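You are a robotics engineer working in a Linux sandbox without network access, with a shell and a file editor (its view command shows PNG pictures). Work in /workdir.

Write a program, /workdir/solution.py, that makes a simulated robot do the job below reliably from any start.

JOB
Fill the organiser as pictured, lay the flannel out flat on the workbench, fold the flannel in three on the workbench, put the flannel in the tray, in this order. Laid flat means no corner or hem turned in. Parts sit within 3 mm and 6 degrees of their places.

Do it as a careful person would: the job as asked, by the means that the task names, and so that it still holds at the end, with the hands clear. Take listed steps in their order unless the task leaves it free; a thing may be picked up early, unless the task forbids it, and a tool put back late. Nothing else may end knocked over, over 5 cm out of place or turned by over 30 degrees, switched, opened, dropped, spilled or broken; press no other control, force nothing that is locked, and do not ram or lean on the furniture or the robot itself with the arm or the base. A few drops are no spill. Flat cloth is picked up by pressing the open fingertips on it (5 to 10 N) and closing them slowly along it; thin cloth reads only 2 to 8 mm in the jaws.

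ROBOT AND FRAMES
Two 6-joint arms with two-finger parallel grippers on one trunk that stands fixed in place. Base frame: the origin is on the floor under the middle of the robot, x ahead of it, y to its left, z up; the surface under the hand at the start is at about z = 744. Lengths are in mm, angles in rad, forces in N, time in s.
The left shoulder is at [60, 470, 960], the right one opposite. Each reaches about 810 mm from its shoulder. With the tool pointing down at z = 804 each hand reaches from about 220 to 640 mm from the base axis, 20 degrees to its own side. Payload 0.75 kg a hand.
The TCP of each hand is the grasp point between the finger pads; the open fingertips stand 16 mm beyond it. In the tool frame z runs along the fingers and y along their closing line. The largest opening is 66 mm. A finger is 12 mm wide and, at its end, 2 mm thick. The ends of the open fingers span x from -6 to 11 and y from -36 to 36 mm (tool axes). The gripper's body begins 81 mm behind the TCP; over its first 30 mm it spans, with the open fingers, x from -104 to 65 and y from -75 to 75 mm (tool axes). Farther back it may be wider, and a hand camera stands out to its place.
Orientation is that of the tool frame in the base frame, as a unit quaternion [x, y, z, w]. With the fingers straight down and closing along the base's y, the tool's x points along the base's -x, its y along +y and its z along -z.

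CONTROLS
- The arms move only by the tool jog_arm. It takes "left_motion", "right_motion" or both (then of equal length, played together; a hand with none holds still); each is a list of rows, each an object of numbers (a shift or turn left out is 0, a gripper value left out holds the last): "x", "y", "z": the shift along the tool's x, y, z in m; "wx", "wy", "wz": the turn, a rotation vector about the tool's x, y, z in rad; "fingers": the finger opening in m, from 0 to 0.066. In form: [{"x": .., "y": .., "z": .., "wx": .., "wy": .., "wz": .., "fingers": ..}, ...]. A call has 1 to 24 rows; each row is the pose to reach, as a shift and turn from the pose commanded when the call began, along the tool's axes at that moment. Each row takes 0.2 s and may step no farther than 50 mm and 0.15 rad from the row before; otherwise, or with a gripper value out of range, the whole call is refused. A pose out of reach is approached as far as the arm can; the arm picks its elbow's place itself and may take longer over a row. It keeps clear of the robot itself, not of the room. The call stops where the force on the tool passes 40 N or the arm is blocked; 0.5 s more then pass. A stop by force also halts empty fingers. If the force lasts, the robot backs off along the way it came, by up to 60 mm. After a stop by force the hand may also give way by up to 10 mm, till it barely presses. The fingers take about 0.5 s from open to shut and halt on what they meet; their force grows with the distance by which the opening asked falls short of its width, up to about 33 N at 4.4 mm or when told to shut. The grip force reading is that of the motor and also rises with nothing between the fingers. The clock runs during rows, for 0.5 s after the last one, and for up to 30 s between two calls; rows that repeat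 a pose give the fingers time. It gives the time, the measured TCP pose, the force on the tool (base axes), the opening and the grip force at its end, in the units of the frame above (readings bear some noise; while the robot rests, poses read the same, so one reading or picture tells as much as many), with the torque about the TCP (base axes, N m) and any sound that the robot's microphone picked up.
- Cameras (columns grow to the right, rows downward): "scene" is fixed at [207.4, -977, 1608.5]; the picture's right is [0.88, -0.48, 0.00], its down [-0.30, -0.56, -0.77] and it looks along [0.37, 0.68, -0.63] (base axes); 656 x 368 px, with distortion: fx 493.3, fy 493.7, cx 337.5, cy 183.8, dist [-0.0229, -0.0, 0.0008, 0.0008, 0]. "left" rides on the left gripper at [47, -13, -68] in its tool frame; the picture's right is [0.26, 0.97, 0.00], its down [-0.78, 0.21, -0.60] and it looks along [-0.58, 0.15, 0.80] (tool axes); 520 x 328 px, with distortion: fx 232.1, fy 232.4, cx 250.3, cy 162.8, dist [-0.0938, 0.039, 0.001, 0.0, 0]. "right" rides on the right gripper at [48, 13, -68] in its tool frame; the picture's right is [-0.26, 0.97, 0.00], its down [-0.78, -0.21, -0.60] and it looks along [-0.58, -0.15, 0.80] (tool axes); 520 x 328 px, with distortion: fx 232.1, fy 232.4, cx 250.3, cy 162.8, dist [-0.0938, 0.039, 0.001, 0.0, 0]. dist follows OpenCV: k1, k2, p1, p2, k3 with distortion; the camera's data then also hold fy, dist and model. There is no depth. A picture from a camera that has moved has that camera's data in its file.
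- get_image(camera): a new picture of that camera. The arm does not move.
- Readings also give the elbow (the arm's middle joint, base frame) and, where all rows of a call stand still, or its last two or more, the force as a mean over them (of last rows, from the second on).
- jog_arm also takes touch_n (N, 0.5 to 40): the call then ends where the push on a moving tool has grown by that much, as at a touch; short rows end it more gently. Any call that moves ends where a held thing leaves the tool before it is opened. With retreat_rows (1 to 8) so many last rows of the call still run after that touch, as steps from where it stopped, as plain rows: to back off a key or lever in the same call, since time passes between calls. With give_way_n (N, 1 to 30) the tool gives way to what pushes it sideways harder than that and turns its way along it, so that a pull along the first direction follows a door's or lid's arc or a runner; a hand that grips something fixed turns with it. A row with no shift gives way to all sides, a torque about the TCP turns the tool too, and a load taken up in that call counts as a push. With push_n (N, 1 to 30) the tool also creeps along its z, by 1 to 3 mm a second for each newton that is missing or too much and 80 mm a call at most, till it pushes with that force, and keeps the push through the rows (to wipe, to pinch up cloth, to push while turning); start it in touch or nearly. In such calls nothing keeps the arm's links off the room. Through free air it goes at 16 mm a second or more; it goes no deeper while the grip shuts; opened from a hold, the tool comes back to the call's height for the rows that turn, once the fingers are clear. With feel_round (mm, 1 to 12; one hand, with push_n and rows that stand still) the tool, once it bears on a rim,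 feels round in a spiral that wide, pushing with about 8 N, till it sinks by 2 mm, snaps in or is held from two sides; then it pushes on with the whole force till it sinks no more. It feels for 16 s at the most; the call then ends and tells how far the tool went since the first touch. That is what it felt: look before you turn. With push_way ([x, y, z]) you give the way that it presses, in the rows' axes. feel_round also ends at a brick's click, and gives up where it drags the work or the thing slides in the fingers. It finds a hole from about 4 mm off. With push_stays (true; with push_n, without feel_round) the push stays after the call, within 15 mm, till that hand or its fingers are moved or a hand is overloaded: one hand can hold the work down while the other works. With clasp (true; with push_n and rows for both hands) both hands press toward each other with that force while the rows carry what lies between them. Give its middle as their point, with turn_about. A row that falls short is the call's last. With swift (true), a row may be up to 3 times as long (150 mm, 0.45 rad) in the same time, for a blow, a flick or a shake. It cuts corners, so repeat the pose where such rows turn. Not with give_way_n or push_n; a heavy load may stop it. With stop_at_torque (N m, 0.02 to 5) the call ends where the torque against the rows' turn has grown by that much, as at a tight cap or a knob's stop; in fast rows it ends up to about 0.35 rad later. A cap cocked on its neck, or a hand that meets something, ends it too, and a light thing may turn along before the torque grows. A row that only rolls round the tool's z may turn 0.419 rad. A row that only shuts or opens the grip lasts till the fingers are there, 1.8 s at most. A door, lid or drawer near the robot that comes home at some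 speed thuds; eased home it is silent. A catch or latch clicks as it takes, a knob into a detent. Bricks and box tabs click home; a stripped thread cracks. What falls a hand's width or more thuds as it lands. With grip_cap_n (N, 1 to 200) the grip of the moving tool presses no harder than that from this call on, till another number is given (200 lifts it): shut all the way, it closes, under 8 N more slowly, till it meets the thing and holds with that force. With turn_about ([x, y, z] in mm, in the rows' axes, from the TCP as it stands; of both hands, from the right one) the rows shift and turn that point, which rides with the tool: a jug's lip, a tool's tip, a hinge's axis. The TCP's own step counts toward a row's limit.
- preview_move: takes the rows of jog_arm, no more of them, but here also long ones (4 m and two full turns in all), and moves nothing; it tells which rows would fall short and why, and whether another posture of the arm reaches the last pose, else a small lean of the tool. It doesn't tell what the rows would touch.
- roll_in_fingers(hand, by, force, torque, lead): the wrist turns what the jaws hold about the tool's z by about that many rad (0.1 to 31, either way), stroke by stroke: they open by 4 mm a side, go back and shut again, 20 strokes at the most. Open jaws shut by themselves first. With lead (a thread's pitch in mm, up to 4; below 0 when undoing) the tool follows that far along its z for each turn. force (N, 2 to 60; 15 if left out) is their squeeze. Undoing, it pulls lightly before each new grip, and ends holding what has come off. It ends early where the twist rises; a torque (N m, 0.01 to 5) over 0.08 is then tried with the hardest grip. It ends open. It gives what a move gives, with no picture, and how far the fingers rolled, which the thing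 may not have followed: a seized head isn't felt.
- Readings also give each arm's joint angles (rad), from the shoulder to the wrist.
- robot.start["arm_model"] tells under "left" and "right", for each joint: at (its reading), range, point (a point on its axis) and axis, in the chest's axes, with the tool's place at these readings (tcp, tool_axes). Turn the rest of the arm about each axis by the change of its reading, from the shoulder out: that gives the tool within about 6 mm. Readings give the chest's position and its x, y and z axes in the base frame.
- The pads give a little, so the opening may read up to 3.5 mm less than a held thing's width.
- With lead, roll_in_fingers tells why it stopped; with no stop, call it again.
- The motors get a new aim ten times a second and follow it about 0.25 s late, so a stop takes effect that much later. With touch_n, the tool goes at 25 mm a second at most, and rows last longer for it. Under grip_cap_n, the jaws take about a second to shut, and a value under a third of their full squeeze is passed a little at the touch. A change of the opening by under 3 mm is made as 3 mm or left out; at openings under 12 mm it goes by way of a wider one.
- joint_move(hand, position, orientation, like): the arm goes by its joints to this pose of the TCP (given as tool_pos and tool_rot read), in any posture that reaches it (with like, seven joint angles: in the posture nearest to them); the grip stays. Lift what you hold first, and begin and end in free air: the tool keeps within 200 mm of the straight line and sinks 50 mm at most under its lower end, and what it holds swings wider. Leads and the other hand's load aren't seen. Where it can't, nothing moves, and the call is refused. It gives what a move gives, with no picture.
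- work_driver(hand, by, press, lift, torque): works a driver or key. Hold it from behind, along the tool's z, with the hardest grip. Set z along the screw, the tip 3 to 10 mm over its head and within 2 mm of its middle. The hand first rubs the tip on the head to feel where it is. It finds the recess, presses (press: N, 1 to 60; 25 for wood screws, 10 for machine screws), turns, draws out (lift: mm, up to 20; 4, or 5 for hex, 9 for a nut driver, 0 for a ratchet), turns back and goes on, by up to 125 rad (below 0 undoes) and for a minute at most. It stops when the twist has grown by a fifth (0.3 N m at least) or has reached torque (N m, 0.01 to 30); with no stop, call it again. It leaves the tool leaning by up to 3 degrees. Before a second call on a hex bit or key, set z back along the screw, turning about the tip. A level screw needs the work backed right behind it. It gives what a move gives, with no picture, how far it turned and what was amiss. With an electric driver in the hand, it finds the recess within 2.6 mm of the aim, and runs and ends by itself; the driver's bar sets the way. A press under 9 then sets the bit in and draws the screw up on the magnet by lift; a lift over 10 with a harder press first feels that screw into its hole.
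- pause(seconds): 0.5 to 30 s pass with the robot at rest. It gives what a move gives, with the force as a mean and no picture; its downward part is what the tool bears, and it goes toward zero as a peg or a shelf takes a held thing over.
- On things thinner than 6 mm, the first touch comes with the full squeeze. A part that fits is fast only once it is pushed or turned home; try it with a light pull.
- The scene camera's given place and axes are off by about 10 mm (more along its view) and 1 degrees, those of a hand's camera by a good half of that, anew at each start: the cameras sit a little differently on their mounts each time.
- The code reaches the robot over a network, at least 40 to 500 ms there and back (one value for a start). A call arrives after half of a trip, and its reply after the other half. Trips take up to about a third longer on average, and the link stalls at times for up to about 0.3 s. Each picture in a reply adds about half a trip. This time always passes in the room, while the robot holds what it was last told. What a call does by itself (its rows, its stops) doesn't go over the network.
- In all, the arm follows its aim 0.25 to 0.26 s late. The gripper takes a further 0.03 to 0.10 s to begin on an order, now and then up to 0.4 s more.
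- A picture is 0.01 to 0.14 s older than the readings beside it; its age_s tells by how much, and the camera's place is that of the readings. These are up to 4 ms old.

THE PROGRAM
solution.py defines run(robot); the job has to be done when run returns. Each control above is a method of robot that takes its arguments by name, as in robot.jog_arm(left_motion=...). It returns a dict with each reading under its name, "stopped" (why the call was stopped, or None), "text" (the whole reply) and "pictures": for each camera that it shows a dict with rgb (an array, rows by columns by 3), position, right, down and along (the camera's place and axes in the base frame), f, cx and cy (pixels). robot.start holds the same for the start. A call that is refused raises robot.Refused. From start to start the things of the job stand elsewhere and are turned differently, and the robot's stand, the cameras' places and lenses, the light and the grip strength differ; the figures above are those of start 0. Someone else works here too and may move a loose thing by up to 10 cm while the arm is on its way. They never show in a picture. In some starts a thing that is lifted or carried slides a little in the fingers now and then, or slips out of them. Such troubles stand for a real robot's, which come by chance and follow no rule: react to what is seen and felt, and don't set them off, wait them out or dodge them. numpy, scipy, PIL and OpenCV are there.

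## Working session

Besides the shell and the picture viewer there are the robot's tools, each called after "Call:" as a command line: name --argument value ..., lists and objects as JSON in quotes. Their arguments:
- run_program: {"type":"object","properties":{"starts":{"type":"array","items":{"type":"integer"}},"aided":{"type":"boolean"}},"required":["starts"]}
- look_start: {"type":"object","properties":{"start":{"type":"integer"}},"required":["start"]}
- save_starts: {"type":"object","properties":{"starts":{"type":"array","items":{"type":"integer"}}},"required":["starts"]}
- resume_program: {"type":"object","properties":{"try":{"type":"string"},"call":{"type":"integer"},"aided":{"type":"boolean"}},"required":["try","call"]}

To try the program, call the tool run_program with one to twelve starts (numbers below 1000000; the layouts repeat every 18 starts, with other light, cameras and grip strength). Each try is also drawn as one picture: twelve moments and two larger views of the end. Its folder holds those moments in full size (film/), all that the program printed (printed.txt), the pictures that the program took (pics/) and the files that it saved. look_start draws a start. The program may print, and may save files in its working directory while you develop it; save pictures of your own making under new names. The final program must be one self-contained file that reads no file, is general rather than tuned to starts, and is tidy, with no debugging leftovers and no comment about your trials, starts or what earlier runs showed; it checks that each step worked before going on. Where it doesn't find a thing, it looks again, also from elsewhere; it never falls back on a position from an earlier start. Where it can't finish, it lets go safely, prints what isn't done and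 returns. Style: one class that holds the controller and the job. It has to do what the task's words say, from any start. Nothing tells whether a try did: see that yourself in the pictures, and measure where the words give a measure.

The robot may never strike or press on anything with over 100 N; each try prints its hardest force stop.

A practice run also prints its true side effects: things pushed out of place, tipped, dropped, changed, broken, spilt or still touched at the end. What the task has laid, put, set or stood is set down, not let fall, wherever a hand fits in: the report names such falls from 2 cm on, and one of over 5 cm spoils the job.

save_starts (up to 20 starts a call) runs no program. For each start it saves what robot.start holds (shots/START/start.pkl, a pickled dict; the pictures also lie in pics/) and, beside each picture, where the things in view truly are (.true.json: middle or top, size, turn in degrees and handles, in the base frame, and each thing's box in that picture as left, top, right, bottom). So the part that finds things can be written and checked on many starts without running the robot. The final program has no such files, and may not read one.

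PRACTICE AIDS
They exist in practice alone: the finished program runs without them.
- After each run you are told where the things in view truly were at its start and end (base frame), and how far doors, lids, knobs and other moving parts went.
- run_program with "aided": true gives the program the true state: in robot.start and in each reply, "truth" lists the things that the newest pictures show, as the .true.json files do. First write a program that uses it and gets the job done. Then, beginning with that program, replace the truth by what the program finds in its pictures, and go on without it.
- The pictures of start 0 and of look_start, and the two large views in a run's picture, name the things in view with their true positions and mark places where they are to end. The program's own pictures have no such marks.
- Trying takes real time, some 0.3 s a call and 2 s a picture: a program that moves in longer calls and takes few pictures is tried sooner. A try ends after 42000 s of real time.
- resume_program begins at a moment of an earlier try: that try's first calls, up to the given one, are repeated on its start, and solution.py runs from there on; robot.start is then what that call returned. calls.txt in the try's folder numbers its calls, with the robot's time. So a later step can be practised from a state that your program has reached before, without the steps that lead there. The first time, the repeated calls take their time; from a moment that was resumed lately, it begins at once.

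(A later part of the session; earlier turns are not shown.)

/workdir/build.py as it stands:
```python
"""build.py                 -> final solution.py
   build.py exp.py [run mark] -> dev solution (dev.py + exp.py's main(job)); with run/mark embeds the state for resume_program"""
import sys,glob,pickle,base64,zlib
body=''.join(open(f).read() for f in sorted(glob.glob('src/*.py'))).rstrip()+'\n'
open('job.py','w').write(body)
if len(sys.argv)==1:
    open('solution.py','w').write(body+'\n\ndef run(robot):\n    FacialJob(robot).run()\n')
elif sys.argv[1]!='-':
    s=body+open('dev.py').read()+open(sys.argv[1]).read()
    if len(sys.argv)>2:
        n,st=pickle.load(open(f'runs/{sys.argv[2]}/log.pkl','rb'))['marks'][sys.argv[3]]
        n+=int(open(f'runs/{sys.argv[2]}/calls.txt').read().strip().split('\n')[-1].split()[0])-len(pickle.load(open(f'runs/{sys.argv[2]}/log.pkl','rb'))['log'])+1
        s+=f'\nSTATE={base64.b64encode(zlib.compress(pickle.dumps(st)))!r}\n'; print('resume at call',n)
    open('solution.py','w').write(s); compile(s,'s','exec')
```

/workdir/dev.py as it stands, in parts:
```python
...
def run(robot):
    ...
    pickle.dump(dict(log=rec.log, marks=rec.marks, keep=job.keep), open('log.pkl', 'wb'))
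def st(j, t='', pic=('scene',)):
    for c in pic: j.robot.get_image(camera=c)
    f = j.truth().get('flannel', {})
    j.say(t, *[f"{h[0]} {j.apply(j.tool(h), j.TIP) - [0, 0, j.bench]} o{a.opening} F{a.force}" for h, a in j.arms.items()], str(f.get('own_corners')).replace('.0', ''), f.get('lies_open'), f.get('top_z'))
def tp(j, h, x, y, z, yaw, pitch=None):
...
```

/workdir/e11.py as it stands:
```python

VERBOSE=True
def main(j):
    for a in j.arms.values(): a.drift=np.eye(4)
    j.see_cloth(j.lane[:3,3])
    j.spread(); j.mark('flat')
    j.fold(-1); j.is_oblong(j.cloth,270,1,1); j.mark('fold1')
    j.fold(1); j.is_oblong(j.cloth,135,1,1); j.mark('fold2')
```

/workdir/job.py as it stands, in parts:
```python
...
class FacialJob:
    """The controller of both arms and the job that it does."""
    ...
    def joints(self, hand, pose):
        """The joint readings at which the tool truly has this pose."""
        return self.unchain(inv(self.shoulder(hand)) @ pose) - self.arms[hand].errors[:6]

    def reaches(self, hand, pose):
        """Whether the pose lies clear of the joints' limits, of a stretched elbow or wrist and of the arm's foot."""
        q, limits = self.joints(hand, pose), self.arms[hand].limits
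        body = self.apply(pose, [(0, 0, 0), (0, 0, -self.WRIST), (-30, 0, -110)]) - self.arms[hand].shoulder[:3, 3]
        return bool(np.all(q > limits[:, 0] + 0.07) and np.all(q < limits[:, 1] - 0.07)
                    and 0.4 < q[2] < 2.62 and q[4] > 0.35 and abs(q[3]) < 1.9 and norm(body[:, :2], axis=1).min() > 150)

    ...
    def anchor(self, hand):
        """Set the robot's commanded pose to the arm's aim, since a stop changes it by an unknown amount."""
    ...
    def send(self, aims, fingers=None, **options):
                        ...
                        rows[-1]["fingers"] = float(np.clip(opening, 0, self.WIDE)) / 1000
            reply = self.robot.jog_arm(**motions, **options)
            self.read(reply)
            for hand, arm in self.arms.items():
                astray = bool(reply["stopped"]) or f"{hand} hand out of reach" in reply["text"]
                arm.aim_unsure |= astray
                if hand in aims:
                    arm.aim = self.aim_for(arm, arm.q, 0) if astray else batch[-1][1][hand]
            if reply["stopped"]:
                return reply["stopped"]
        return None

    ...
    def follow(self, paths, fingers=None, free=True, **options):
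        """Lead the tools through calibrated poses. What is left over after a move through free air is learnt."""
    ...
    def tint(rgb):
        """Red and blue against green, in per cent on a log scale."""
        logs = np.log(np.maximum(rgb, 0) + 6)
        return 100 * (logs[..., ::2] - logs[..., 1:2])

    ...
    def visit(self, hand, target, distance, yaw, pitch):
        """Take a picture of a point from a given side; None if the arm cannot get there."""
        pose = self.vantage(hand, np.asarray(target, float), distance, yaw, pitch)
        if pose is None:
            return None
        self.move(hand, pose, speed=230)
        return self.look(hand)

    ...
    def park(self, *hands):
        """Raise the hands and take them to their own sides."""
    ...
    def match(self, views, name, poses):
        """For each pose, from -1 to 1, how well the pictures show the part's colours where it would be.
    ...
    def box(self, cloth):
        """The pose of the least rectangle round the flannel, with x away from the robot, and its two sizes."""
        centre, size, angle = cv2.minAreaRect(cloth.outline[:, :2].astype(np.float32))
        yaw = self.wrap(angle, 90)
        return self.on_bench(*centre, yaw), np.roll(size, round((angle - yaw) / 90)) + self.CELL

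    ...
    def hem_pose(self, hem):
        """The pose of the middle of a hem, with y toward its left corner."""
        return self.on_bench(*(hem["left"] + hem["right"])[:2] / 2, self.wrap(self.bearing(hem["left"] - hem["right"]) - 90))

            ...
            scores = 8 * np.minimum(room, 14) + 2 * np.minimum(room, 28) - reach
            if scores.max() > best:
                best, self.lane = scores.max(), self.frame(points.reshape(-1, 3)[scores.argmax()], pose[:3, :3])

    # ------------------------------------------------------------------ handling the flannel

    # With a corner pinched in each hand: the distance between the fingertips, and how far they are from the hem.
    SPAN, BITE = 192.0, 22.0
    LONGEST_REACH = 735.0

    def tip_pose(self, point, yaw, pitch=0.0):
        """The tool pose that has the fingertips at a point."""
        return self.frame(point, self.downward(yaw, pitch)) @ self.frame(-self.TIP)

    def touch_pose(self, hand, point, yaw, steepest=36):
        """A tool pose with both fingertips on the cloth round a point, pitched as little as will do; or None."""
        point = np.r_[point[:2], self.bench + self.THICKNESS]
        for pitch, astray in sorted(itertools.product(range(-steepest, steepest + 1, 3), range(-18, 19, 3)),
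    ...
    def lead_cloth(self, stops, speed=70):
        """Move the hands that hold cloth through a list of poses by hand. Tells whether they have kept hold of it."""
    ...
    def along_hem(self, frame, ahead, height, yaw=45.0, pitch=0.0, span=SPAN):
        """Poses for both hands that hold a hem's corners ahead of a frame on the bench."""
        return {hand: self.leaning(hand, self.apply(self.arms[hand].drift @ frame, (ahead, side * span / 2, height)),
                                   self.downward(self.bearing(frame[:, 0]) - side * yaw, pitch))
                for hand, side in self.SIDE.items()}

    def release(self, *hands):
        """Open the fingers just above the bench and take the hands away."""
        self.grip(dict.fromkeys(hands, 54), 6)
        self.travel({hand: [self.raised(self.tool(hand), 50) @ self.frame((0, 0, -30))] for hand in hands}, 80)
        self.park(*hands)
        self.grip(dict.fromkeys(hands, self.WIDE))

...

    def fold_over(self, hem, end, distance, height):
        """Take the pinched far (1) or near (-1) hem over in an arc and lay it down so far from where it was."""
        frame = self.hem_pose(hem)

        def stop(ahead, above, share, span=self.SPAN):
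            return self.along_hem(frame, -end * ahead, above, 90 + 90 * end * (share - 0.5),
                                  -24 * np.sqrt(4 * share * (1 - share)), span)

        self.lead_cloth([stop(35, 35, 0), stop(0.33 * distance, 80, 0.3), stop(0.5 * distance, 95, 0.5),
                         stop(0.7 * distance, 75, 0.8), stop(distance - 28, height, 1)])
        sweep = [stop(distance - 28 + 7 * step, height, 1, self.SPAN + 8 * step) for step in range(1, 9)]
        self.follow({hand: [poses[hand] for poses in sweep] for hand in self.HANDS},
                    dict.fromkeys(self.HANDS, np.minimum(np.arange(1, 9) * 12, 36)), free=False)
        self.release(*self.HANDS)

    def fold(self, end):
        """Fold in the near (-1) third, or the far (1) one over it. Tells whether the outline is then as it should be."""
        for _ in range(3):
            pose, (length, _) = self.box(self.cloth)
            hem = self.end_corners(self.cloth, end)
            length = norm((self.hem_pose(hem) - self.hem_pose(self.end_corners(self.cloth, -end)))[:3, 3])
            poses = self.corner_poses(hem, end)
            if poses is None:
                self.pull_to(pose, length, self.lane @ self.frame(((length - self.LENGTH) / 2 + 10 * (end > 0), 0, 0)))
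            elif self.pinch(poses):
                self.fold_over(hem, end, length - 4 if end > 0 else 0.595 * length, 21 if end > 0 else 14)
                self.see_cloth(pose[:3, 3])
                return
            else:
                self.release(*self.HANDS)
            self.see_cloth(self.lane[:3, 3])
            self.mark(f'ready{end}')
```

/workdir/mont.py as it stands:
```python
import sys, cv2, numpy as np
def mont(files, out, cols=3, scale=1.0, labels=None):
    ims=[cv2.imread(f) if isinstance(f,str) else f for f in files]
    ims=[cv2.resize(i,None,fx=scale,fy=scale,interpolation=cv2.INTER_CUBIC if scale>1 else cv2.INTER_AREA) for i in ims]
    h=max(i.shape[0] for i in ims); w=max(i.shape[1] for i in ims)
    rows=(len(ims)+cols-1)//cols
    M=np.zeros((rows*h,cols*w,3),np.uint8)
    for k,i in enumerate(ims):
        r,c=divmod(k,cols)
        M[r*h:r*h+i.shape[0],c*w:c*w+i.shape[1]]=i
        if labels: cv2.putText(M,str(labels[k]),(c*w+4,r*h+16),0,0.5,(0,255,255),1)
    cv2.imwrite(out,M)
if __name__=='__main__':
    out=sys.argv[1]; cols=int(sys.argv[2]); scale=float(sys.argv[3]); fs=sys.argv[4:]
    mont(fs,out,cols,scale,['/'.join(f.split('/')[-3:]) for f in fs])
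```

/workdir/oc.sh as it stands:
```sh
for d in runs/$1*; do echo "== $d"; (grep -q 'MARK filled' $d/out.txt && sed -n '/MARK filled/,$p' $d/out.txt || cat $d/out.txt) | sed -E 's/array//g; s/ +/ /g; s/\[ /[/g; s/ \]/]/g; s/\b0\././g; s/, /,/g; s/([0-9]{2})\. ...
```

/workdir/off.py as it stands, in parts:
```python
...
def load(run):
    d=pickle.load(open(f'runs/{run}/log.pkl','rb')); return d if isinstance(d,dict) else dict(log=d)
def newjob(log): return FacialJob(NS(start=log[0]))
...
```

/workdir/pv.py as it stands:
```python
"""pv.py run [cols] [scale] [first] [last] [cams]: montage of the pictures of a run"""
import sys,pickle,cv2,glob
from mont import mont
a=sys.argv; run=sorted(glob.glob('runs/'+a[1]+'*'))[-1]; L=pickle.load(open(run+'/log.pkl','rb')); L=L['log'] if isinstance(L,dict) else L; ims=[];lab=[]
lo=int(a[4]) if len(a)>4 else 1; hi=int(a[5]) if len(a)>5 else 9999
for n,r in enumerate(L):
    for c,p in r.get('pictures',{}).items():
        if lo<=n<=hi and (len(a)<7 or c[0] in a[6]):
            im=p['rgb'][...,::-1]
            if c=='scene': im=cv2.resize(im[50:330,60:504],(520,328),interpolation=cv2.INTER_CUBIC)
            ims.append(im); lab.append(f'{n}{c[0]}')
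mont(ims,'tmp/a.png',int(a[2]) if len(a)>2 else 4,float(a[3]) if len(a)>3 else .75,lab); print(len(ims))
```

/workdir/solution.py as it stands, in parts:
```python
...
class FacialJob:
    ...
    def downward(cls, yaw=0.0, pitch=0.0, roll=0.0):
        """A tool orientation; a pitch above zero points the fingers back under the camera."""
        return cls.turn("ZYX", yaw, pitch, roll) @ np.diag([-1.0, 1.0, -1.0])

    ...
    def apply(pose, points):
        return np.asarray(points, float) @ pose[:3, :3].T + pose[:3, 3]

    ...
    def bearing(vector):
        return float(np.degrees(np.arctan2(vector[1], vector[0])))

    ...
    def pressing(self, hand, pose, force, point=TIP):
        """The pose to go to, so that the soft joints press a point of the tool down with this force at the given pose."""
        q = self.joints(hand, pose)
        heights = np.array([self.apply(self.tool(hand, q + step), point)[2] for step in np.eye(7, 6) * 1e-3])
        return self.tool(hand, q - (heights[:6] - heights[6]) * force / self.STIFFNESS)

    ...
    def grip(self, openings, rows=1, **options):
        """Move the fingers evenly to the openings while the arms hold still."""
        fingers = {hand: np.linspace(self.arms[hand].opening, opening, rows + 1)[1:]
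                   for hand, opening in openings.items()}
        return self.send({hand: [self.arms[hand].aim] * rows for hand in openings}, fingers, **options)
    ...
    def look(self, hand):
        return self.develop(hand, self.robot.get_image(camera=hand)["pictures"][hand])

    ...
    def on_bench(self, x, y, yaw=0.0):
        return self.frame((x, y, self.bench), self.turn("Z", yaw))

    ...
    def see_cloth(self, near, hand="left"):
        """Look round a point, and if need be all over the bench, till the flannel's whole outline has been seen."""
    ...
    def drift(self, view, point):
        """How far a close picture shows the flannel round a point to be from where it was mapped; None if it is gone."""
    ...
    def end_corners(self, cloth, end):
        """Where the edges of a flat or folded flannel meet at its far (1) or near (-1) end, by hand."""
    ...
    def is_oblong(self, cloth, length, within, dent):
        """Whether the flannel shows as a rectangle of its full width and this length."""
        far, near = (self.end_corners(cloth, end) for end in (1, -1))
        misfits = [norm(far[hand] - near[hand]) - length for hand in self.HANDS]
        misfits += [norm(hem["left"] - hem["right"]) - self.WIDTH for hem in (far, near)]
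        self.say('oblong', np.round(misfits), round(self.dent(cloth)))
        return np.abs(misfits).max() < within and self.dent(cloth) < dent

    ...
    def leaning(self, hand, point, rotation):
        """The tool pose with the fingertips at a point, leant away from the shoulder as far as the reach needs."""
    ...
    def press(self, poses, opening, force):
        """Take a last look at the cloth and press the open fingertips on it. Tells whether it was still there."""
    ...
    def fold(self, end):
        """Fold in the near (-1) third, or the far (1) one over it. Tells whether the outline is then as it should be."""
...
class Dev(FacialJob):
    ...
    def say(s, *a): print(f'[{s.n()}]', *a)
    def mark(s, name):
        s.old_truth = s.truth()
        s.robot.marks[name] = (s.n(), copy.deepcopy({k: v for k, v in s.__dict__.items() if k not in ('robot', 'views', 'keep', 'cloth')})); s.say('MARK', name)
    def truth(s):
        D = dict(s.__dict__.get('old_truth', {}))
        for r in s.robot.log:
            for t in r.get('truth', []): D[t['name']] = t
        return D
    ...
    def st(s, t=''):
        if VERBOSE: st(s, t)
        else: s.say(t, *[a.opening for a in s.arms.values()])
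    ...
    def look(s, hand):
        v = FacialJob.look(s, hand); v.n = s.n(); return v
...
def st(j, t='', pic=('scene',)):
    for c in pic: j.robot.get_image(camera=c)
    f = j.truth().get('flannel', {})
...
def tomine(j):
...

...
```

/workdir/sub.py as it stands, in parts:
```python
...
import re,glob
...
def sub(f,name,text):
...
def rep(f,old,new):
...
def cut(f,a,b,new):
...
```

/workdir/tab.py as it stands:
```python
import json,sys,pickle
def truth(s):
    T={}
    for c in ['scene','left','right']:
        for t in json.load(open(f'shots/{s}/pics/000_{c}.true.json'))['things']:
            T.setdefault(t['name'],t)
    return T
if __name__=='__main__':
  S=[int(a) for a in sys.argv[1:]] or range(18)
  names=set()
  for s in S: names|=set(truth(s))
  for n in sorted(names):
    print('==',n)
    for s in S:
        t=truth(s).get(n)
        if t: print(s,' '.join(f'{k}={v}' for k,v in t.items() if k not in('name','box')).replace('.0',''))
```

View /workdir/tmp/a.png

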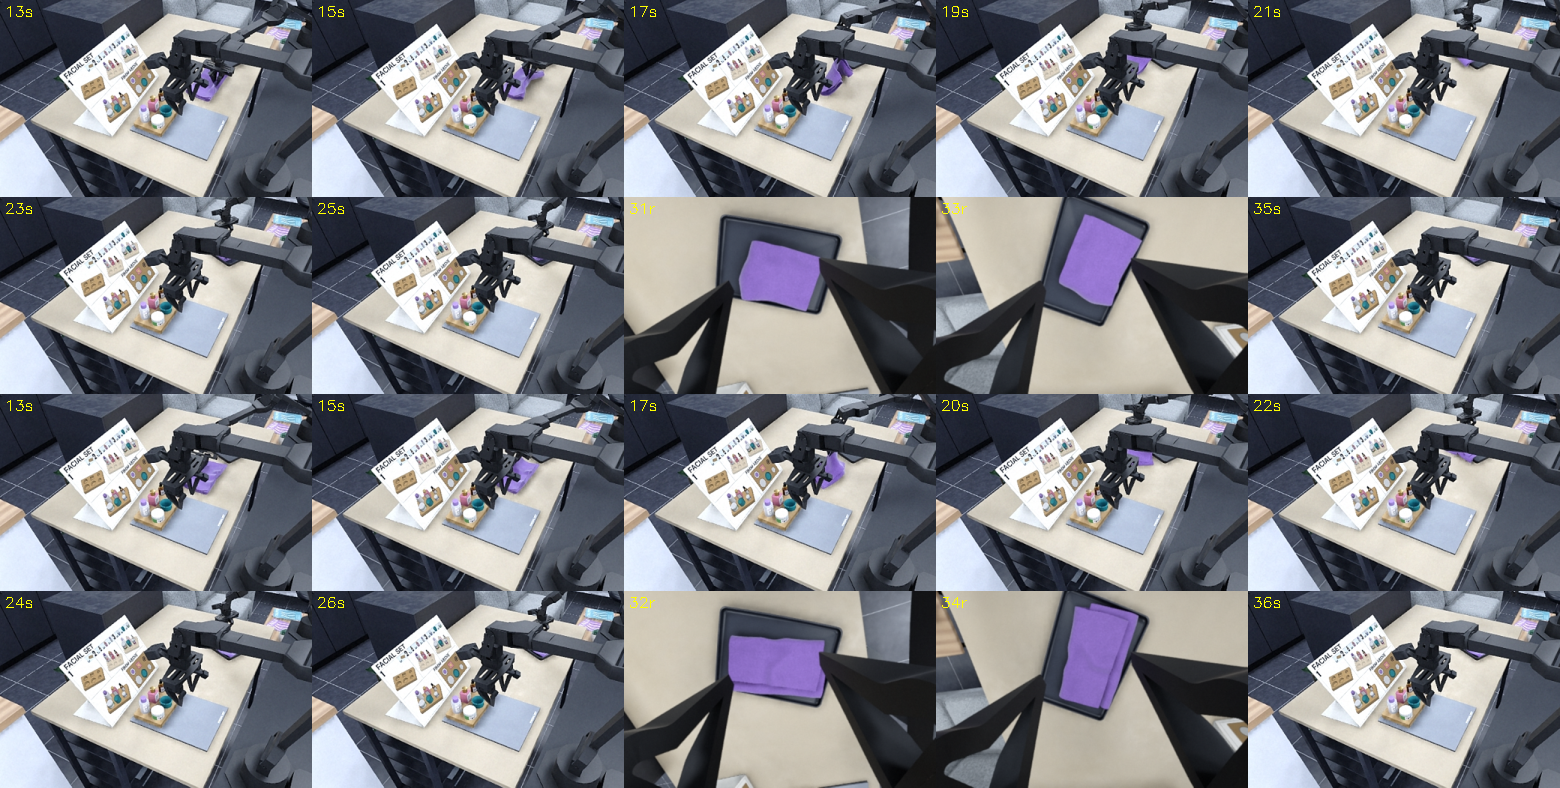

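```bash
cd /workdir
python3 - <<'E'
from sub import *
sub('80','fold_over','''
    def fold_over(self, hem, end, distance, height):
        """Take the pinched far (1) or near (-1) hem over in an arc and lay it down so far along the flannel.

        By the near hem, the flannel is first drawn in, so that its far corners come within easy reach.
        """
        frame = self.hem_pose(hem)

        def stop(ahead, above, share, span=self.SPAN):
            return self.along_hem(frame, -end * ahead, above, 90 + 90 * end * (share - 0.5),
                                  -24 * np.sqrt(4 * share * (1 - share)), span)

        stops = [stop(35, 35, 0), stop(0.33 * distance, 80, 0.3)]
        if end < 0:
            back = np.clip(frame[0, 3] - self.SHORTEST_REACH, -self.BITE, 40)
            stops = [stop(self.BITE, 40, 0), stop(-back, 110, 0)]
            frame = frame @ self.frame((-back - self.BITE - self.SLACK, 0, 0))
        self.lead_cloth(stops + [stop(0.5 * distance, 95, 0.5), stop(0.7 * distance, 75, 0.8), stop(distance - 28, height, 1)])
        sweep = [stop(distance - 28 + 7 * step, height, 1, self.SPAN + 8 * step) for step in range(1, 9)]
        self.follow({hand: [poses[hand] for poses in sweep] for hand in self.HANDS},
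                    dict.fromkeys(self.HANDS, np.minimum(np.arange(1, 9) * 12, 36)), free=False)
        self.release(*self.HANDS)
''')
rep('80','    LONGEST_REACH = 735.0\n','''    SHORTEST_REACH, LONGEST_REACH = 235.0, 735.0
    # How much length the flannel's sag takes up when it is dragged by a raised hem.
    SLACK = 43.0
''')
rep('80','length - 4 if end > 0 else 0.595 * length','length - 4 if end > 0 else length - 149')
E
sed -i 's/    for a in j.arms.values(): a.drift=np.eye(4)/    for h,a in j.arms.items(): a.aim_unsure=True; a.posture=list(j.robot.start[h+"_joint angles"])/' e11.py
sed -i 's/ F{a.force}" for h, a in j.arms.items()\]/" for h, a in j.arms.items() if abs(j.tool(h)[1,3])<440 or j.tool(h)[2,3]<1000]/' dev.py
python3 build.py e11.py 028_start54 flat
```

```text
resume at call 376
```

Call:
resume_program --try "028_start54" --call 376 --aided true

```text
start 54: the program ran to its end; ended at 857 s after 71 calls; force stops 0; side effects: none; picture: runs/033_start54/film.png
truly, at the start (base frame, mm): cleanser bottle middle [406.0, 219.0, 789.0], turned -88.0 degrees; rose toner flask middle [407.0, 470.0, 754.0], turned -13.0 degrees; serum dropper bottle middle [331.0, 353.0, 784.0], turned -50.0 degrees; clay mask pot middle [323.0, 291.0, 768.0], turned -88.0 degrees; mask mixing cup middle [337.0, 188.0, 767.0], turned 34.0 degrees; eye balm pot middle [275.0, 372.0, 766.0], turned -168.0 degrees; flannel middle [488.0, 2.0, 755.0], its own corners [[511.0, -90.0, 740.0], [502.0, -19.0, 740.0], [526.0, 185.0, 748.0], [633.0, -32.0, 742.0]], 41% lying open; workbench top [641.0, -41.0, 738.0], turned -88.0 degrees; cloth tray top [488.0, -311.0, 741.0], turned -115.0 degrees; facial kit board middle [437.0, 296.0, 741.0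], turned -88.0 degrees
truly, at the end (base frame, mm): cleanser bottle middle [561.0, 367.0, 799.0], turned -87.0 degrees; rose toner flask middle [563.0, 301.0, 797.0], turned -86.0 degrees; serum dropper bottle middle [566.0, 235.0, 794.0], turned -91.0 degrees; clay mask pot middle [501.0, 364.0, 778.0], turned -86.0 degrees; mask mixing cup middle [503.0, 299.0, 777.0], turned -173.0 degrees; eye balm pot middle [506.0, 232.0, 776.0], turned -89.0 degrees; flannel middle [372.0, 1.0, 747.0], its own corners [[410.0, -115.0, 746.0], [406.0, 112.0, 758.0], [320.0, 116.0, 763.0], [307.0, -107.0, 756.0]], 39% lying open; facial kit board middle [438.0, 296.0, 741.0], turned -88.0 degrees; tray middle [488.0, -311.0, 747.0], turned -115.0 degrees; facial organiser middle [533.0, 300.0, 758.0], turned -88.0 degrees
```

```bash
cd /workdir && bash oc.sh 033
```

```text
== runs/033_start54
[8] cloth 3 .99 [478 1. .] [398 248] [[-196,-127,3],[-194,121,3],[193,120,7],[192,-117,13]] .99 13
[8] oblong [1. 1. -7. 1.] 7; MARK flat; drift [-2. -1. -.] .89; drift [-7. -2. -.] .98
[15] pressed -.6 1.8
[16] pressed .1 -.0; pinched l [286 108 2.9] o3.4 r [278 -111 5.2] o3.1 [[274,-116,751],[279,104,741],[651,108,745],[641,-136,752]] .99 752.0; led l [304 96 42] o3.4 r [298 -95 44] o2.9 [[295,-101,791],[297,92,780],[651,108,745],[641,-136,752]] .95 791.0; led l [239 96 110] o3.4 r [232 -95 113] o2.9 [[229,-100,860],[232,94,848],[575,112,745],[563,-131,752]] .92 860.0; led l [297 96 96] o3.2 r [292 -97 97] o2.5 [[287,-108,842],[290,92,834],[575,112,745],[563,-131,752]] .8 847.0; led l [345 96 75] o3.2 r [340 -94 77] o2.5 [[332,-105,822],[339,90,813],[575,112,745],[563,-131,752]] .73 825.0; led l [393 97 14] o3.2 r [385 -95 18] o2.5 [[377,-102,764],[387,90,752],[575,112,745],[563,-131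,752]] .72 764.0
[40] cloth 3 .72 [441 -1.6 -2.1] [284 256] [[-25,-113,9],[-37,114,21],[137,127,8],[139,-116,15]] .72 21
[40] oblong [12 9. 1. 3.] 5; MARK fold1; drift [-. -. -.] 1.0; drift [-2. -. -.] .97
[45] pressed .4 3.5
[46] pressed .7 .1; pinched l [571 102 4.2] o2.9 r [559 -107 6.6] o2.5 [[410,-115,746],[414,113,757],[565,93,751],[552,-114,759]] .71 759.0; led l [550 97 32] o2.9 r [541 -97 40] o2.3 [[410,-115,746],[414,113,757],[544,87,780],[535,-103,794]] .67 794.0; led l [495 98 80] o2.5 r [487 -95 84] o2.3 [[410,-115,746],[414,113,757],[489,91,828],[479,-104,838]] .51 838.0; led l [449 98 94] o2.5 r [438 -94 99] o2.2 [[410,-115,746],[413,113,757],[442,92,842],[433,-104,852]] .44 852.0; led l [393 101 75] o2.5 r [384 -93 78] o2.2 [[410,-115,746],[413,113,757],[385,94,823],[380,-101,832]] .4 832.0; led l [339 102 21] o2.5 r [330 -90 24] o2.2 [[410,-115,746],[393,113,759],[329,94,767],[323,-92,778]] .37 778.0
[71] cloth 3 .38 [385 2.8 -3.2] [150 258] [[43,-110,9],[22,116,21],[-65,113,26],[-61,-110,19]] .39 37
[71] oblong [10 9. 7. 1.] 6; MARK fold2
```

```bash
cd /workdir && cat > cv.py <<'E'
"""cv.py run k... : crops round the flannel of the pictures of the k-th see_cloth"""
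from off import *
import glob
ims=[];lab=[]
for a in sys.argv[1:]:
    r,ks=a.split(':'); run=sorted(glob.glob('runs/'+r+'*'))[-1][5:]; d=load(run); L=d['log']
    for k in ks.split(','):
        for n in d['keep'][int(k)][2][:int(__import__('os').environ.get('N',3))]:
            im=list(L[n]['pictures'].values())[0]['rgb']; t=FacialJob.tint(im.astype(np.float32)); m=cv2.morphologyEx(((t[...,1]>28)&(t[...,0]>8)).astype(np.uint8),cv2.MORPH_OPEN,np.ones((7,7)))
            cs=cv2.findContours(m,0,1)[0]; x,y,w,h=cv2.boundingRect(max(cs,key=cv2.contourArea)) if cs else (0,0,520,328); s=int(max(w,h)*1.35)
            ims.append(cv2.resize(cv2.getRectSubPix(np.ascontiguousarray(im[...,::-1]),(s,s),(x+w/2,y+h/2)),(380,380),interpolation=cv2.INTER_CUBIC)); lab.append(f'{run[9:]}:{n}')
mont(ims,'tmp/a.png',min(len(ims),4 if len(ims)<5 else 6),1 if len(ims)<5 else .68,lab)
E
N=2 python3 cv.py 033:1,2
```

```text
(no output)
```

View /workdir/tmp/a.png

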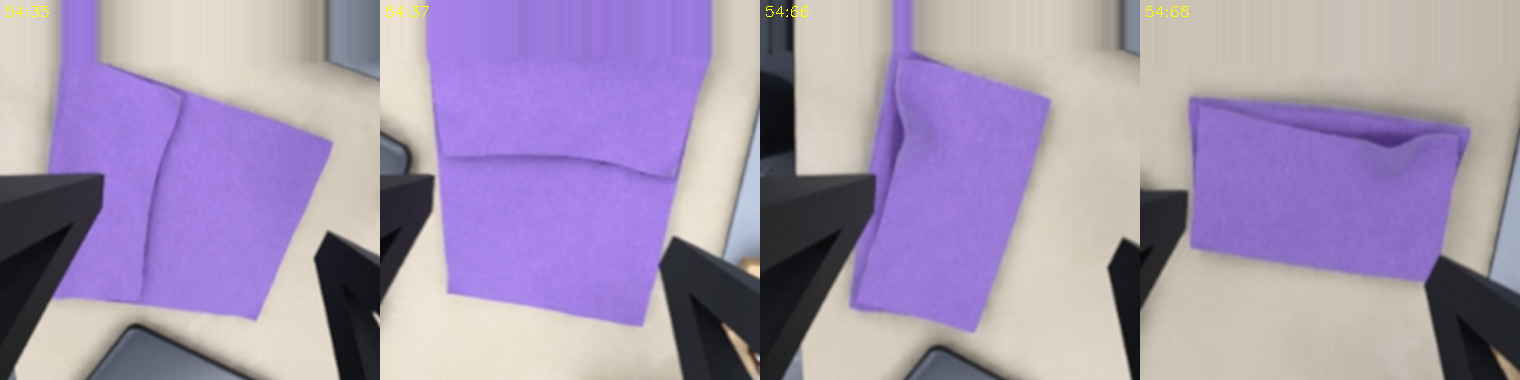

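```bash
cd /workdir && python3 - <<'E'
from sub import *
rep('80','SLACK = 43.0','SLACK = 29.0')
rep('80','length - 4 if end > 0 else length - 149','length if end > 0 else length - 141')
E
cat > e14.py <<'E'

VERBOSE=True
def main(j):
    R='right'
    if FOLD:
        j.see_cloth(j.lane[:3,3]); j.fold(-1); j.is_oblong(j.cloth,270,1,1); j.mark('fold1')
        j.fold(1); j.is_oblong(j.cloth,135,1,1); j.mark('fold2')
    c=j.see_cloth(j.apply(j.lane,(-90,0,0)),R); T=j.on_bench(*j.places['tray']); yt=j.places['tray'][2]
    S=j.hem_pose(j.end_corners(c,1)); ys=j.bearing(S[:,0])
    def jaw(o):
        roll=np.degrees(np.arcsin(10/max(o,28)))
        return j.frame(j.apply(S,(-DEEP,0,10)),j.downward(ys+90,0,roll))@j.frame(-j.TIP-[0,o/2,0])
    j.press({R:jaw(60)},60,8); O=np.linspace(55,10,10)
    j.follow({R:[j.pressing(R,j.arms[R].drift@jaw(o),8) for o in O]},{R:O},free=False); j.st('closed'); j.look(R)
    j.grip({R:0},3); j.st('pinched'); j.look(R)
    def at(p,head,z): return {R:j.leaning(R,np.r_[p[:2],j.bench+z],j.downward(head+90,0,ROLL))}
    a,b=j.apply(S,(-DEEP+25,0,0)),j.apply(T,(0,-60+DEEP-10,0)); c1,c2=a+S[:3,0]*70,b+T[:3,1]*170
    stops=[]
    for t in np.linspace(0,1,7):
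        p=(1-t)**3*a+3*t*(1-t)**2*c1+3*t*t*(1-t)*c2+t**3*b; d=(1-t)**2*(c1-a)+2*t*(1-t)*(c2-c1)+t*t*(b-c2)
        stops.append(at(p,j.bearing(d),Z if t<1 else 18))
    j.lead_cloth(stops)
    j.release(R); j.see_cloth(T[:3,3],R)
    j.say('tray',j.apply(inv(T)@tomine(j),j.truth()['flannel']['own_corners']).round().tolist())
FOLD,DEEP,Z,ROLL=1,42,75,20
E
python3 build.py e14.py 028_start54 flat; sed -i 's/^    R=.right.$/&\n    for h,a in j.arms.items(): a.aim_unsure=True; a.posture=list(j.robot.start[h+"_joint angles"])/' solution.py
```

```text
resume at call 376
```

Call:
resume_program --try "028_start54" --call 376 --aided true

```text
start 54: the program ran to its end; ended at 955 s after 124 calls; force stops 0; side effects: none; picture: runs/034_start54/film.png
truly, at the start (base frame, mm): cleanser bottle middle [406.0, 219.0, 789.0], turned -88.0 degrees; rose toner flask middle [407.0, 470.0, 754.0], turned -13.0 degrees; serum dropper bottle middle [331.0, 353.0, 784.0], turned -50.0 degrees; clay mask pot middle [323.0, 291.0, 768.0], turned -88.0 degrees; mask mixing cup middle [337.0, 188.0, 767.0], turned 34.0 degrees; eye balm pot middle [275.0, 372.0, 766.0], turned -168.0 degrees; flannel middle [488.0, 2.0, 755.0], its own corners [[511.0, -90.0, 740.0], [502.0, -19.0, 740.0], [526.0, 185.0, 748.0], [633.0, -32.0, 742.0]], 41% lying open; workbench top [641.0, -41.0, 738.0], turned -88.0 degrees; cloth tray top [488.0, -311.0, 741.0], turned -115.0 degrees; facial kit board middle [437.0, 296.0, 741.0], turned -88.0 degrees
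truly, at the end (base frame, mm): cleanser bottle middle [561.0, 367.0, 799.0], turned -87.0 degrees; rose toner flask middle [563.0, 301.0, 797.0], turned -86.0 degrees; serum dropper bottle middle [566.0, 235.0, 794.0], turned -91.0 degrees; clay mask pot middle [501.0, 364.0, 778.0], turned -86.0 degrees; mask mixing cup middle [503.0, 299.0, 777.0], turned -173.0 degrees; flannel middle [504.0, -306.0, 755.0], its own corners [[382.0, -316.0, 753.0], [580.0, -303.0, 750.0], [630.0, -304.0, 773.0], [416.0, -223.0, 764.0]], 30% lying open; workbench top [641.0, -41.0, 738.0], turned -88.0 degrees; facial kit board middle [438.0, 296.0, 741.0], turned -88.0 degrees; tray middle [487.0, -312.0, 747.0], turned -115.0 degrees; facial organiser middle [533.0, 300.0, 758.0], turned -88.0 degrees
```

```bash
cd /workdir && bash oc.sh 034 'led l'; python3 pv.py 034 5 0.6 72 999 r
```

```text
== runs/034_start54
[8] cloth 3 .99 [477 1. .] [400 248] [[-195,-127,3],[-193,121,3],[194,120,7],[193,-117,13]] .99 13; drift [-1. -1. -.] .88; drift [-7. -3. -.] .98
[15] pressed -.6 1.6
[16] pressed .2 .3; pinched l [290 107 2.6] o4.7 r [279 -112 5.1] o3.2 [[275,-117,750],[283,105,741],[654,107,745],[642,-136,752]] .98 752.0
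[40] cloth 3 .7 [445 -4.4 -1.6] [278 260] [[-22,-111,12],[-18,113,22],[134,129,8],[135,-114,15]] .7 22
[40] oblong [3. -. -1. 2.] 6; MARK fold1; drift [-. -1. -.] .99; drift [-3. -. -.] .97
[45] pressed .8 3.2
[46] pressed .0 .3; pinched l [567 101 3.6] o2.9 r [561 -105 6.9] o2.9 [[423,-120,749],[432,109,758],[563,90,750],[550,-115,764]] .67 764.0
[69] cloth 2 .37 [388 -.2 -1.9] [145 259] [[50,-112,13],[36,117,23],[-65,114,22],[-65,-116,22]] .36 30
[69] oblong [3. 3. 11 6.] 7; MARK fold2
[80] cloth 5 .37 [384 3. .] [146 260] [[50,-117,13],[44,113,23],[-57,113,22],[-65,-117,22]] .36 30; drift [-1. -. -.] .99
[85] pressed 6.8
[87] pressed -.3
[90] closed r [418 -18 10] o54 [[422,-120,750],[425,108,758],[323,115,758],[309,-117,759]] .36 766.0; pinched r [418 -16 14] o10 [[430,-116,750],[438,109,751],[331,110,759],[321,-110,761]] .31 774.0; led r [438 3. 73] o10 [[464,-80,773],[490,83,761],[400,127,756],[362,-81,756]] .24 836.0; led r [467 -11 73] o10 [[447,-95,771],[555,26,755],[498,111,756],[360,-48,751]] .25 832.0; led r [493 -50 71] o10 [[443,-123,777],[592,-40,751],[560,58,756],[378,-45,756]] .26 829.0; led r [510 -106 73] o10 [[447,-169,783],[610,-119,749],[599,-16,756],[400,-81,757]] .26 832.0; led r [515 -174 71] o10 [[436,-218,781],[612,-203,749],[618,-100,756],[415,-121,759]] .26 831.0; led r [507 -250 72] o10 [[425,-281,781],[607,-232,752],[634,-198,765],[415,-186,764]] .24 832.0; led r [482 -328 17] o10 [[385,-315,755],[579,-302,750],[627,-302,776],[419,-223,764]] .28 779.0
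[124] cloth 5 .32 [517 -302 -16] [265 145] [[-111,-43,16],[73,31,13],[121,46,36],[-108,56,27]] .3 42
[124] tray [[-84.0,-44.0,16],[89.0,52.0,13],[135.0,73.0,36],[-93.0,54.0,27]]
12
```

View /workdir/tmp/a.png

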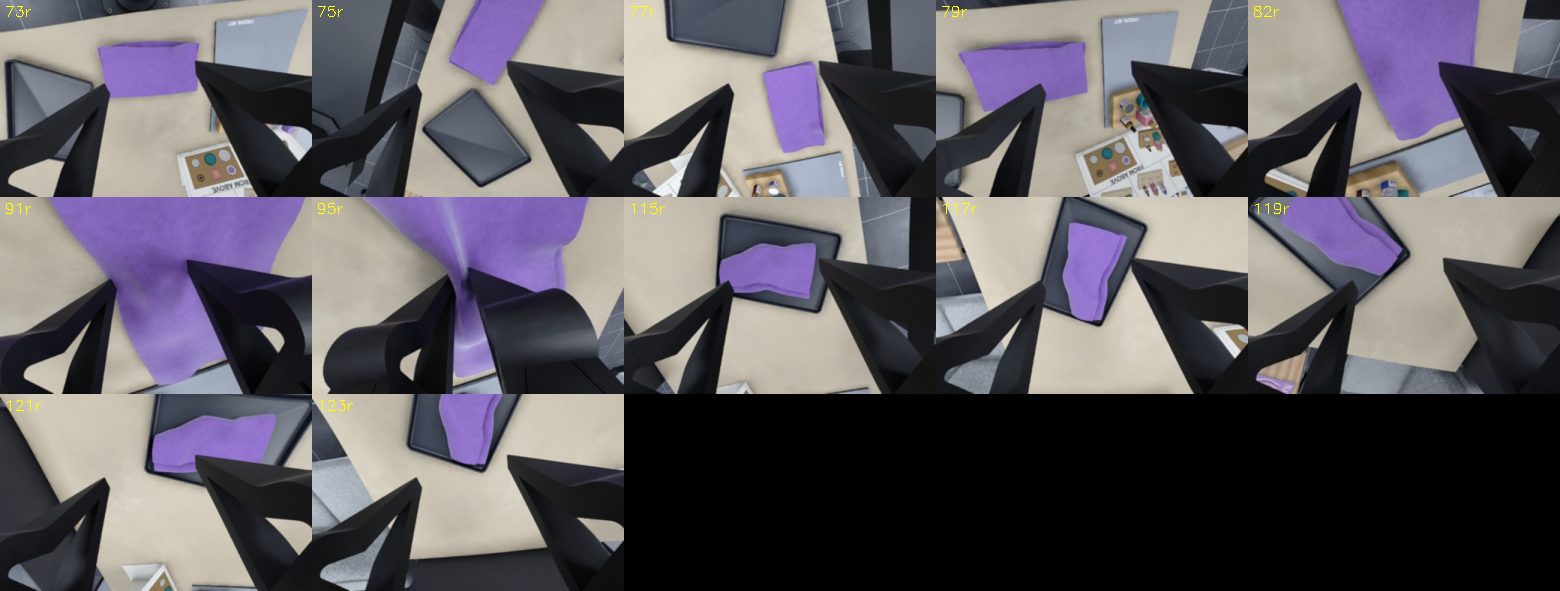

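```bash
cd /workdir && python3 - <<'E'
from off import *
import re
L=load('034_start54')['log']
for n in range(80,95):
    r=L[n]
    if 'time_s' in r: print(n,r['call'][0],r['right_opening'],r['stopped'],r['right_joint angles'],[l for l in r['text'].split('\n') if not re.match('left_|right_|chest|time|truth',l)])
j=newjob(L); print(j.arms['right'].limits.T.round(2).tolist())
E
```

```text
80 jog_arm 66.1 None [0.084, -0.288, 0.0, 1.977, -0.054, 1.497, 0.037] ["right joints allow a turn about the tool's z of: [2.967, -2.967]"]
81 jog_arm 59.9 None [0.867, 1.239, 0.0, 0.246, 0.072, 1.796, -0.717] ["right joints allow a turn about the tool's z of: [3.665, -2.269]"]
83 jog_arm 59.9 None [0.864, 1.244, 0.0, 0.438, 0.075, 1.602, -0.733] ['right hand out of reach, approached as far as the arm can: row 5 (row 5: joint 2 at its end (1 is at the shoulder); short by 4.0 mm and 0.0 rad)', "right joints allow a turn about the tool's z of: [3.665, -2.269]"]
84 joint_move 59.9 None [0.864, 1.244, 0.0, 0.457, 0.075, 1.585, -0.735] []
85 jog_arm 59.8 None [0.864, 1.241, 0.0, 0.475, 0.073, 1.571, -0.735] ['right hand out of reach, approached as far as the arm can: row 2 (row 2: joint 2 at its end (1 is at the shoulder); short by 9.0 mm and 0.017 rad)', "right joints allow a turn about the tool's z of: [3.665, -2.269]"]
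86 joint_move 59.9 None [0.864, 1.241, 0.0, 0.473, 0.075, 1.573, -0.733] []
87 jog_arm 59.8 None [0.864, 1.229, 0.0, 0.501, 0.075, 1.55, -0.735] ['right hand out of reach, approached as far as the arm can: row 2 (row 2: joint 2 at its end (1 is at the shoulder); short by 7.0 mm and 0.017 rad)', "right joints allow a turn about the tool's z of: [3.665, -2.269]"]
88 joint_move 59.9 None [0.864, 1.229, 0.0, 0.497, 0.075, 1.552, -0.735] []
89 jog_arm 54.7 None [0.864, 1.222, 0.0, 0.513, 0.077, 1.543, -0.737] ['right hand out of reach, approached as far as the arm can: row 1 (row 1: joint 2 at its end (1 is at the shoulder); short by 10.0 mm and 0.035 rad)', "right joints allow a turn about the tool's z of: [3.665, -2.269]"]
92 joint_move 54.7 None [0.864, 1.213, 0.0, 0.532, 0.079, 1.527, -0.735] []
93 jog_arm 10.8 None [0.867, 1.22, 0.0, 0.508, 0.077, 1.545, -0.733] ["right joints allow a turn about the tool's z of: [3.665, -2.269]"]Traceback (most recent call last):
  File "<stdin>", line 7, in <module>
  File "/workdir/off.py", line 10, in newjob
    def newjob(log): return FacialJob(NS(start=log[0]))
                            ~~~~~~~~~^^^^^^^^^^^^^^^^^^
  File "/workdir/job.py", line 38, in __init__
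    arm.mount = inv(arm.read) @ self.given_camera(start["pictures"][hand])
                                                  ~~~~~~~~~~~~~~~~~^^^^^^
KeyError: 'left'
```

```bash
cd /workdir && python3 - <<'E'
from sub import *
rep('20','''            if reply["stopped"]:
                return reply["stopped"]
''','''            if reply["stopped"] or "out of reach" in reply["text"]:
                return reply["stopped"] or "out of reach"
''')
E
sed -i "s/            if r.get('stopped'): print.*/&\n            if name == 'jog_arm' and 'out of reach' in r['text']: print(f'   [call {len(s.log)-1}] REACH', re.search(r'\\\\(row[^;]*;[^)]*', r['text'])[0])/" dev.py
cat > e15.py <<'E'

VERBOSE=True
def main(j):
    R='right'
    c=j.see_cloth(j.apply(j.lane,(-90,0,0)),'left'); T=j.on_bench(*j.places['tray']); yt=j.places['tray'][2]
    j.visit('left',j.apply(T,(0,60,60)),620,-90,-25)
    P,size=j.box(c); S=j.on_bench(*(j.end_corners(c,1)[R]+j.end_corners(c,-1)[R])[:2]/2,j.bearing(P[:,0])-90); ys=j.bearing(S[:,0])
    def jaw(o):
        roll=np.degrees(np.arcsin(9/max(o,28)))
        return j.frame(j.apply(S,(-DEEP,0,9)),j.downward(ys+90,0,roll))@j.frame(-j.TIP-[0,o/2,0])
    j.press({R:jaw(DEEP+14)},DEEP+14,8); O=np.linspace(DEEP+10,8,10)
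    j.follow({R:[j.pressing(R,j.arms[R].drift@jaw(o),8) for o in O]},{R:O},free=False); j.st('closed')
    j.grip({R:0},3); j.st('pinched'); j.look(R)
    def at(F,x,z,roll=0): return {R:j.frame(j.apply(F,(x,0,z)),j.downward(j.bearing(F[:,0])+90,0,roll))@j.frame(-j.TIP)}
    for s in [at(S,-DEEP+10,60,15),at(S,10,160),at(S,70,250),at(T,-125,250),at(T,-125,215),at(T,-25,125),at(T,122-DEEP,16,15)]:
        if not j.reaches(R,s[R]): j.say('limit',j.joints(R,s[R]))
        j.lead_cloth([s]); j.look('left')
    j.release(R); j.park('left'); j.see_cloth(T[:3,3],R)
    j.say('tray',j.apply(inv(T)@tomine(j),j.truth()['flannel']['own_corners']).round().tolist())
DEEP=36
E
sed -i "s/^def st(j, t='', pic=('scene',)):/def st(j, t='', pic=('scene',)):/" dev.py; python3 build.py e15.py 034_start54 fold2
```

```text
resume at call 445
```

Call:
resume_program --try "034_start54" --call 445 --aided true

```text
start 54: the program ran to its end; ended at 937 s after 48 calls; force stops 0; side effects: none; picture: runs/035_start54/film.png
truly, at the start (base frame, mm): cleanser bottle middle [406.0, 219.0, 789.0], turned -88.0 degrees; rose toner flask middle [407.0, 470.0, 754.0], turned -13.0 degrees; serum dropper bottle middle [331.0, 353.0, 784.0], turned -50.0 degrees; clay mask pot middle [323.0, 291.0, 768.0], turned -88.0 degrees; mask mixing cup middle [337.0, 188.0, 767.0], turned 34.0 degrees; eye balm pot middle [275.0, 372.0, 766.0], turned -168.0 degrees; flannel middle [488.0, 2.0, 755.0], its own corners [[511.0, -90.0, 740.0], [502.0, -19.0, 740.0], [526.0, 185.0, 748.0], [633.0, -32.0, 742.0]], 41% lying open; workbench top [641.0, -41.0, 738.0], turned -88.0 degrees; cloth tray top [488.0, -311.0, 741.0], turned -115.0 degrees; facial kit board middle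 [437.0, 296.0, 741.0], turned -88.0 degrees
truly, at the end (base frame, mm): cleanser bottle middle [561.0, 367.0, 799.0], turned -87.0 degrees; rose toner flask middle [563.0, 301.0, 797.0], turned -86.0 degrees; serum dropper bottle middle [566.0, 235.0, 794.0], turned -91.0 degrees; clay mask pot middle [501.0, 364.0, 778.0], turned -86.0 degrees; mask mixing cup middle [503.0, 299.0, 777.0], turned -173.0 degrees; flannel middle [467.0, -317.0, 751.0], its own corners [[592.0, -311.0, 750.0], [370.0, -229.0, 757.0], [339.0, -333.0, 760.0], [563.0, -419.0, 758.0]], 36% lying open; workbench top [641.0, -41.0, 738.0], turned -88.0 degrees; cloth tray top [488.0, -311.0, 741.0], turned -115.0 degrees; facial kit board middle [438.0, 296.0, 741.0], turned -88.0 degrees; tray middle [488.0, -311.0, 747.0], turned -115.0 degrees; facial organiser middle [533.0, 300.0, 758.0], turned -88.0 degrees
```

```bash
cd /workdir && bash oc.sh 035; cat > cw.py <<'E'
"""cw.py run first last cams cols: crops round the flannel"""
from off import *
import glob
a=sys.argv; ims=[];lab=[]; run=sorted(glob.glob('runs/'+a[1]+'*'))[-1][5:]; L=load(run)['log']
for n,r in enumerate(L):
    for c,p in r.get('pictures',{}).items():
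        if int(a[2])<=n<=int(a[3]) and c[0] in a[4]:
            im=p['rgb']; t=FacialJob.tint(im.astype(np.float32)); m=cv2.morphologyEx(((t[...,1]>28)&(t[...,0]>8)).astype(np.uint8),cv2.MORPH_OPEN,np.ones((5,5)))
            cs=cv2.findContours(m,0,1)[0]; x,y,w,h=cv2.boundingRect(max(cs,key=cv2.contourArea)) if cs else (0,0,520,328); s=int(max(w,h,70)*1.4)
            ims.append(cv2.resize(cv2.getRectSubPix(np.ascontiguousarray(im[...,::-1]),(s,s),(x+w/2,y+h/2)),(260,260),interpolation=cv2.INTER_CUBIC)); lab.append(f'{n}{c[0]}')
mont(ims[:18],'tmp/a.png',6,1,lab)
E
python3 cw.py 035 14 999 lr
```

```text
== runs/035_start54
[5] cloth 2 .37 [389 1. -1.1] [146 258] [[47,-114,13],[36,115,23],[-65,113,22],[-68,-116,22]] .36 30; drift [-. 1. -.] .99
[11] pressed 2.6
[12] pressed -.1
[14] closed l [466 146 397] o66 r [392 -97 12] o9.7 [[425,-119,748],[421,105,760],[320,108,758],[320,-122,763]] .35 771.0; pinched l [466 146 397] o66 r [392 -97 12] o8.6 [[425,-118,749],[421,105,760],[320,108,758],[321,-120,769]] .35 773.0; led l [466 146 397] o66 r [387 -98 60] o6.7 [[424,-111,801],[421,95,760],[320,101,757],[313,-115,815]] .33 821.0; led l [466 146 397] o66 r [386 -134 160] o6.7 [[423,-146,901],[407,-13,759],[305,-18,754],[320,-167,908]] .22 920.0; led l [466 146 397] o66 r [386 -196 250] o6.7 [[422,-207,991],[385,-149,768],[295,-179,779],[323,-234,999]] .11 1011.0; led l [466 146 397] o66 r [379 -254 249] o6.3 [[408,-231,989],[341,-215,763],[304,-316,778],[381,-322,998]] .11 1010.0; led l [466 146 397] o66 r [379 -253 215] o6.3 [[407,-231,953],[334,-211,744],[296,-314,759],[379,-322,964]] .13 975.0; led l [466 146 397] o66 r [471 -295 126] o6.3 [[497,-270,862],[326,-210,756],[296,-314,770],[466,-365,874]] .26 886.0; led l [466 146 397] o66 r [571 -338 21] o6.7 [[591,-312,753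],[370,-230,759],[339,-332,760],[564,-412,770]] .34 781.0
[48] cloth 2 .4 [474 -312 -20] [275 149] [[121,57,13],[-115,50,20],[-105,-58,23],[134,-54,21]] .36 28
[48] tray [[103.0,50.0,13],[-132.0,29.0,20],[-116.0,-78.0,23],[123.0,-60.0,21]]
```

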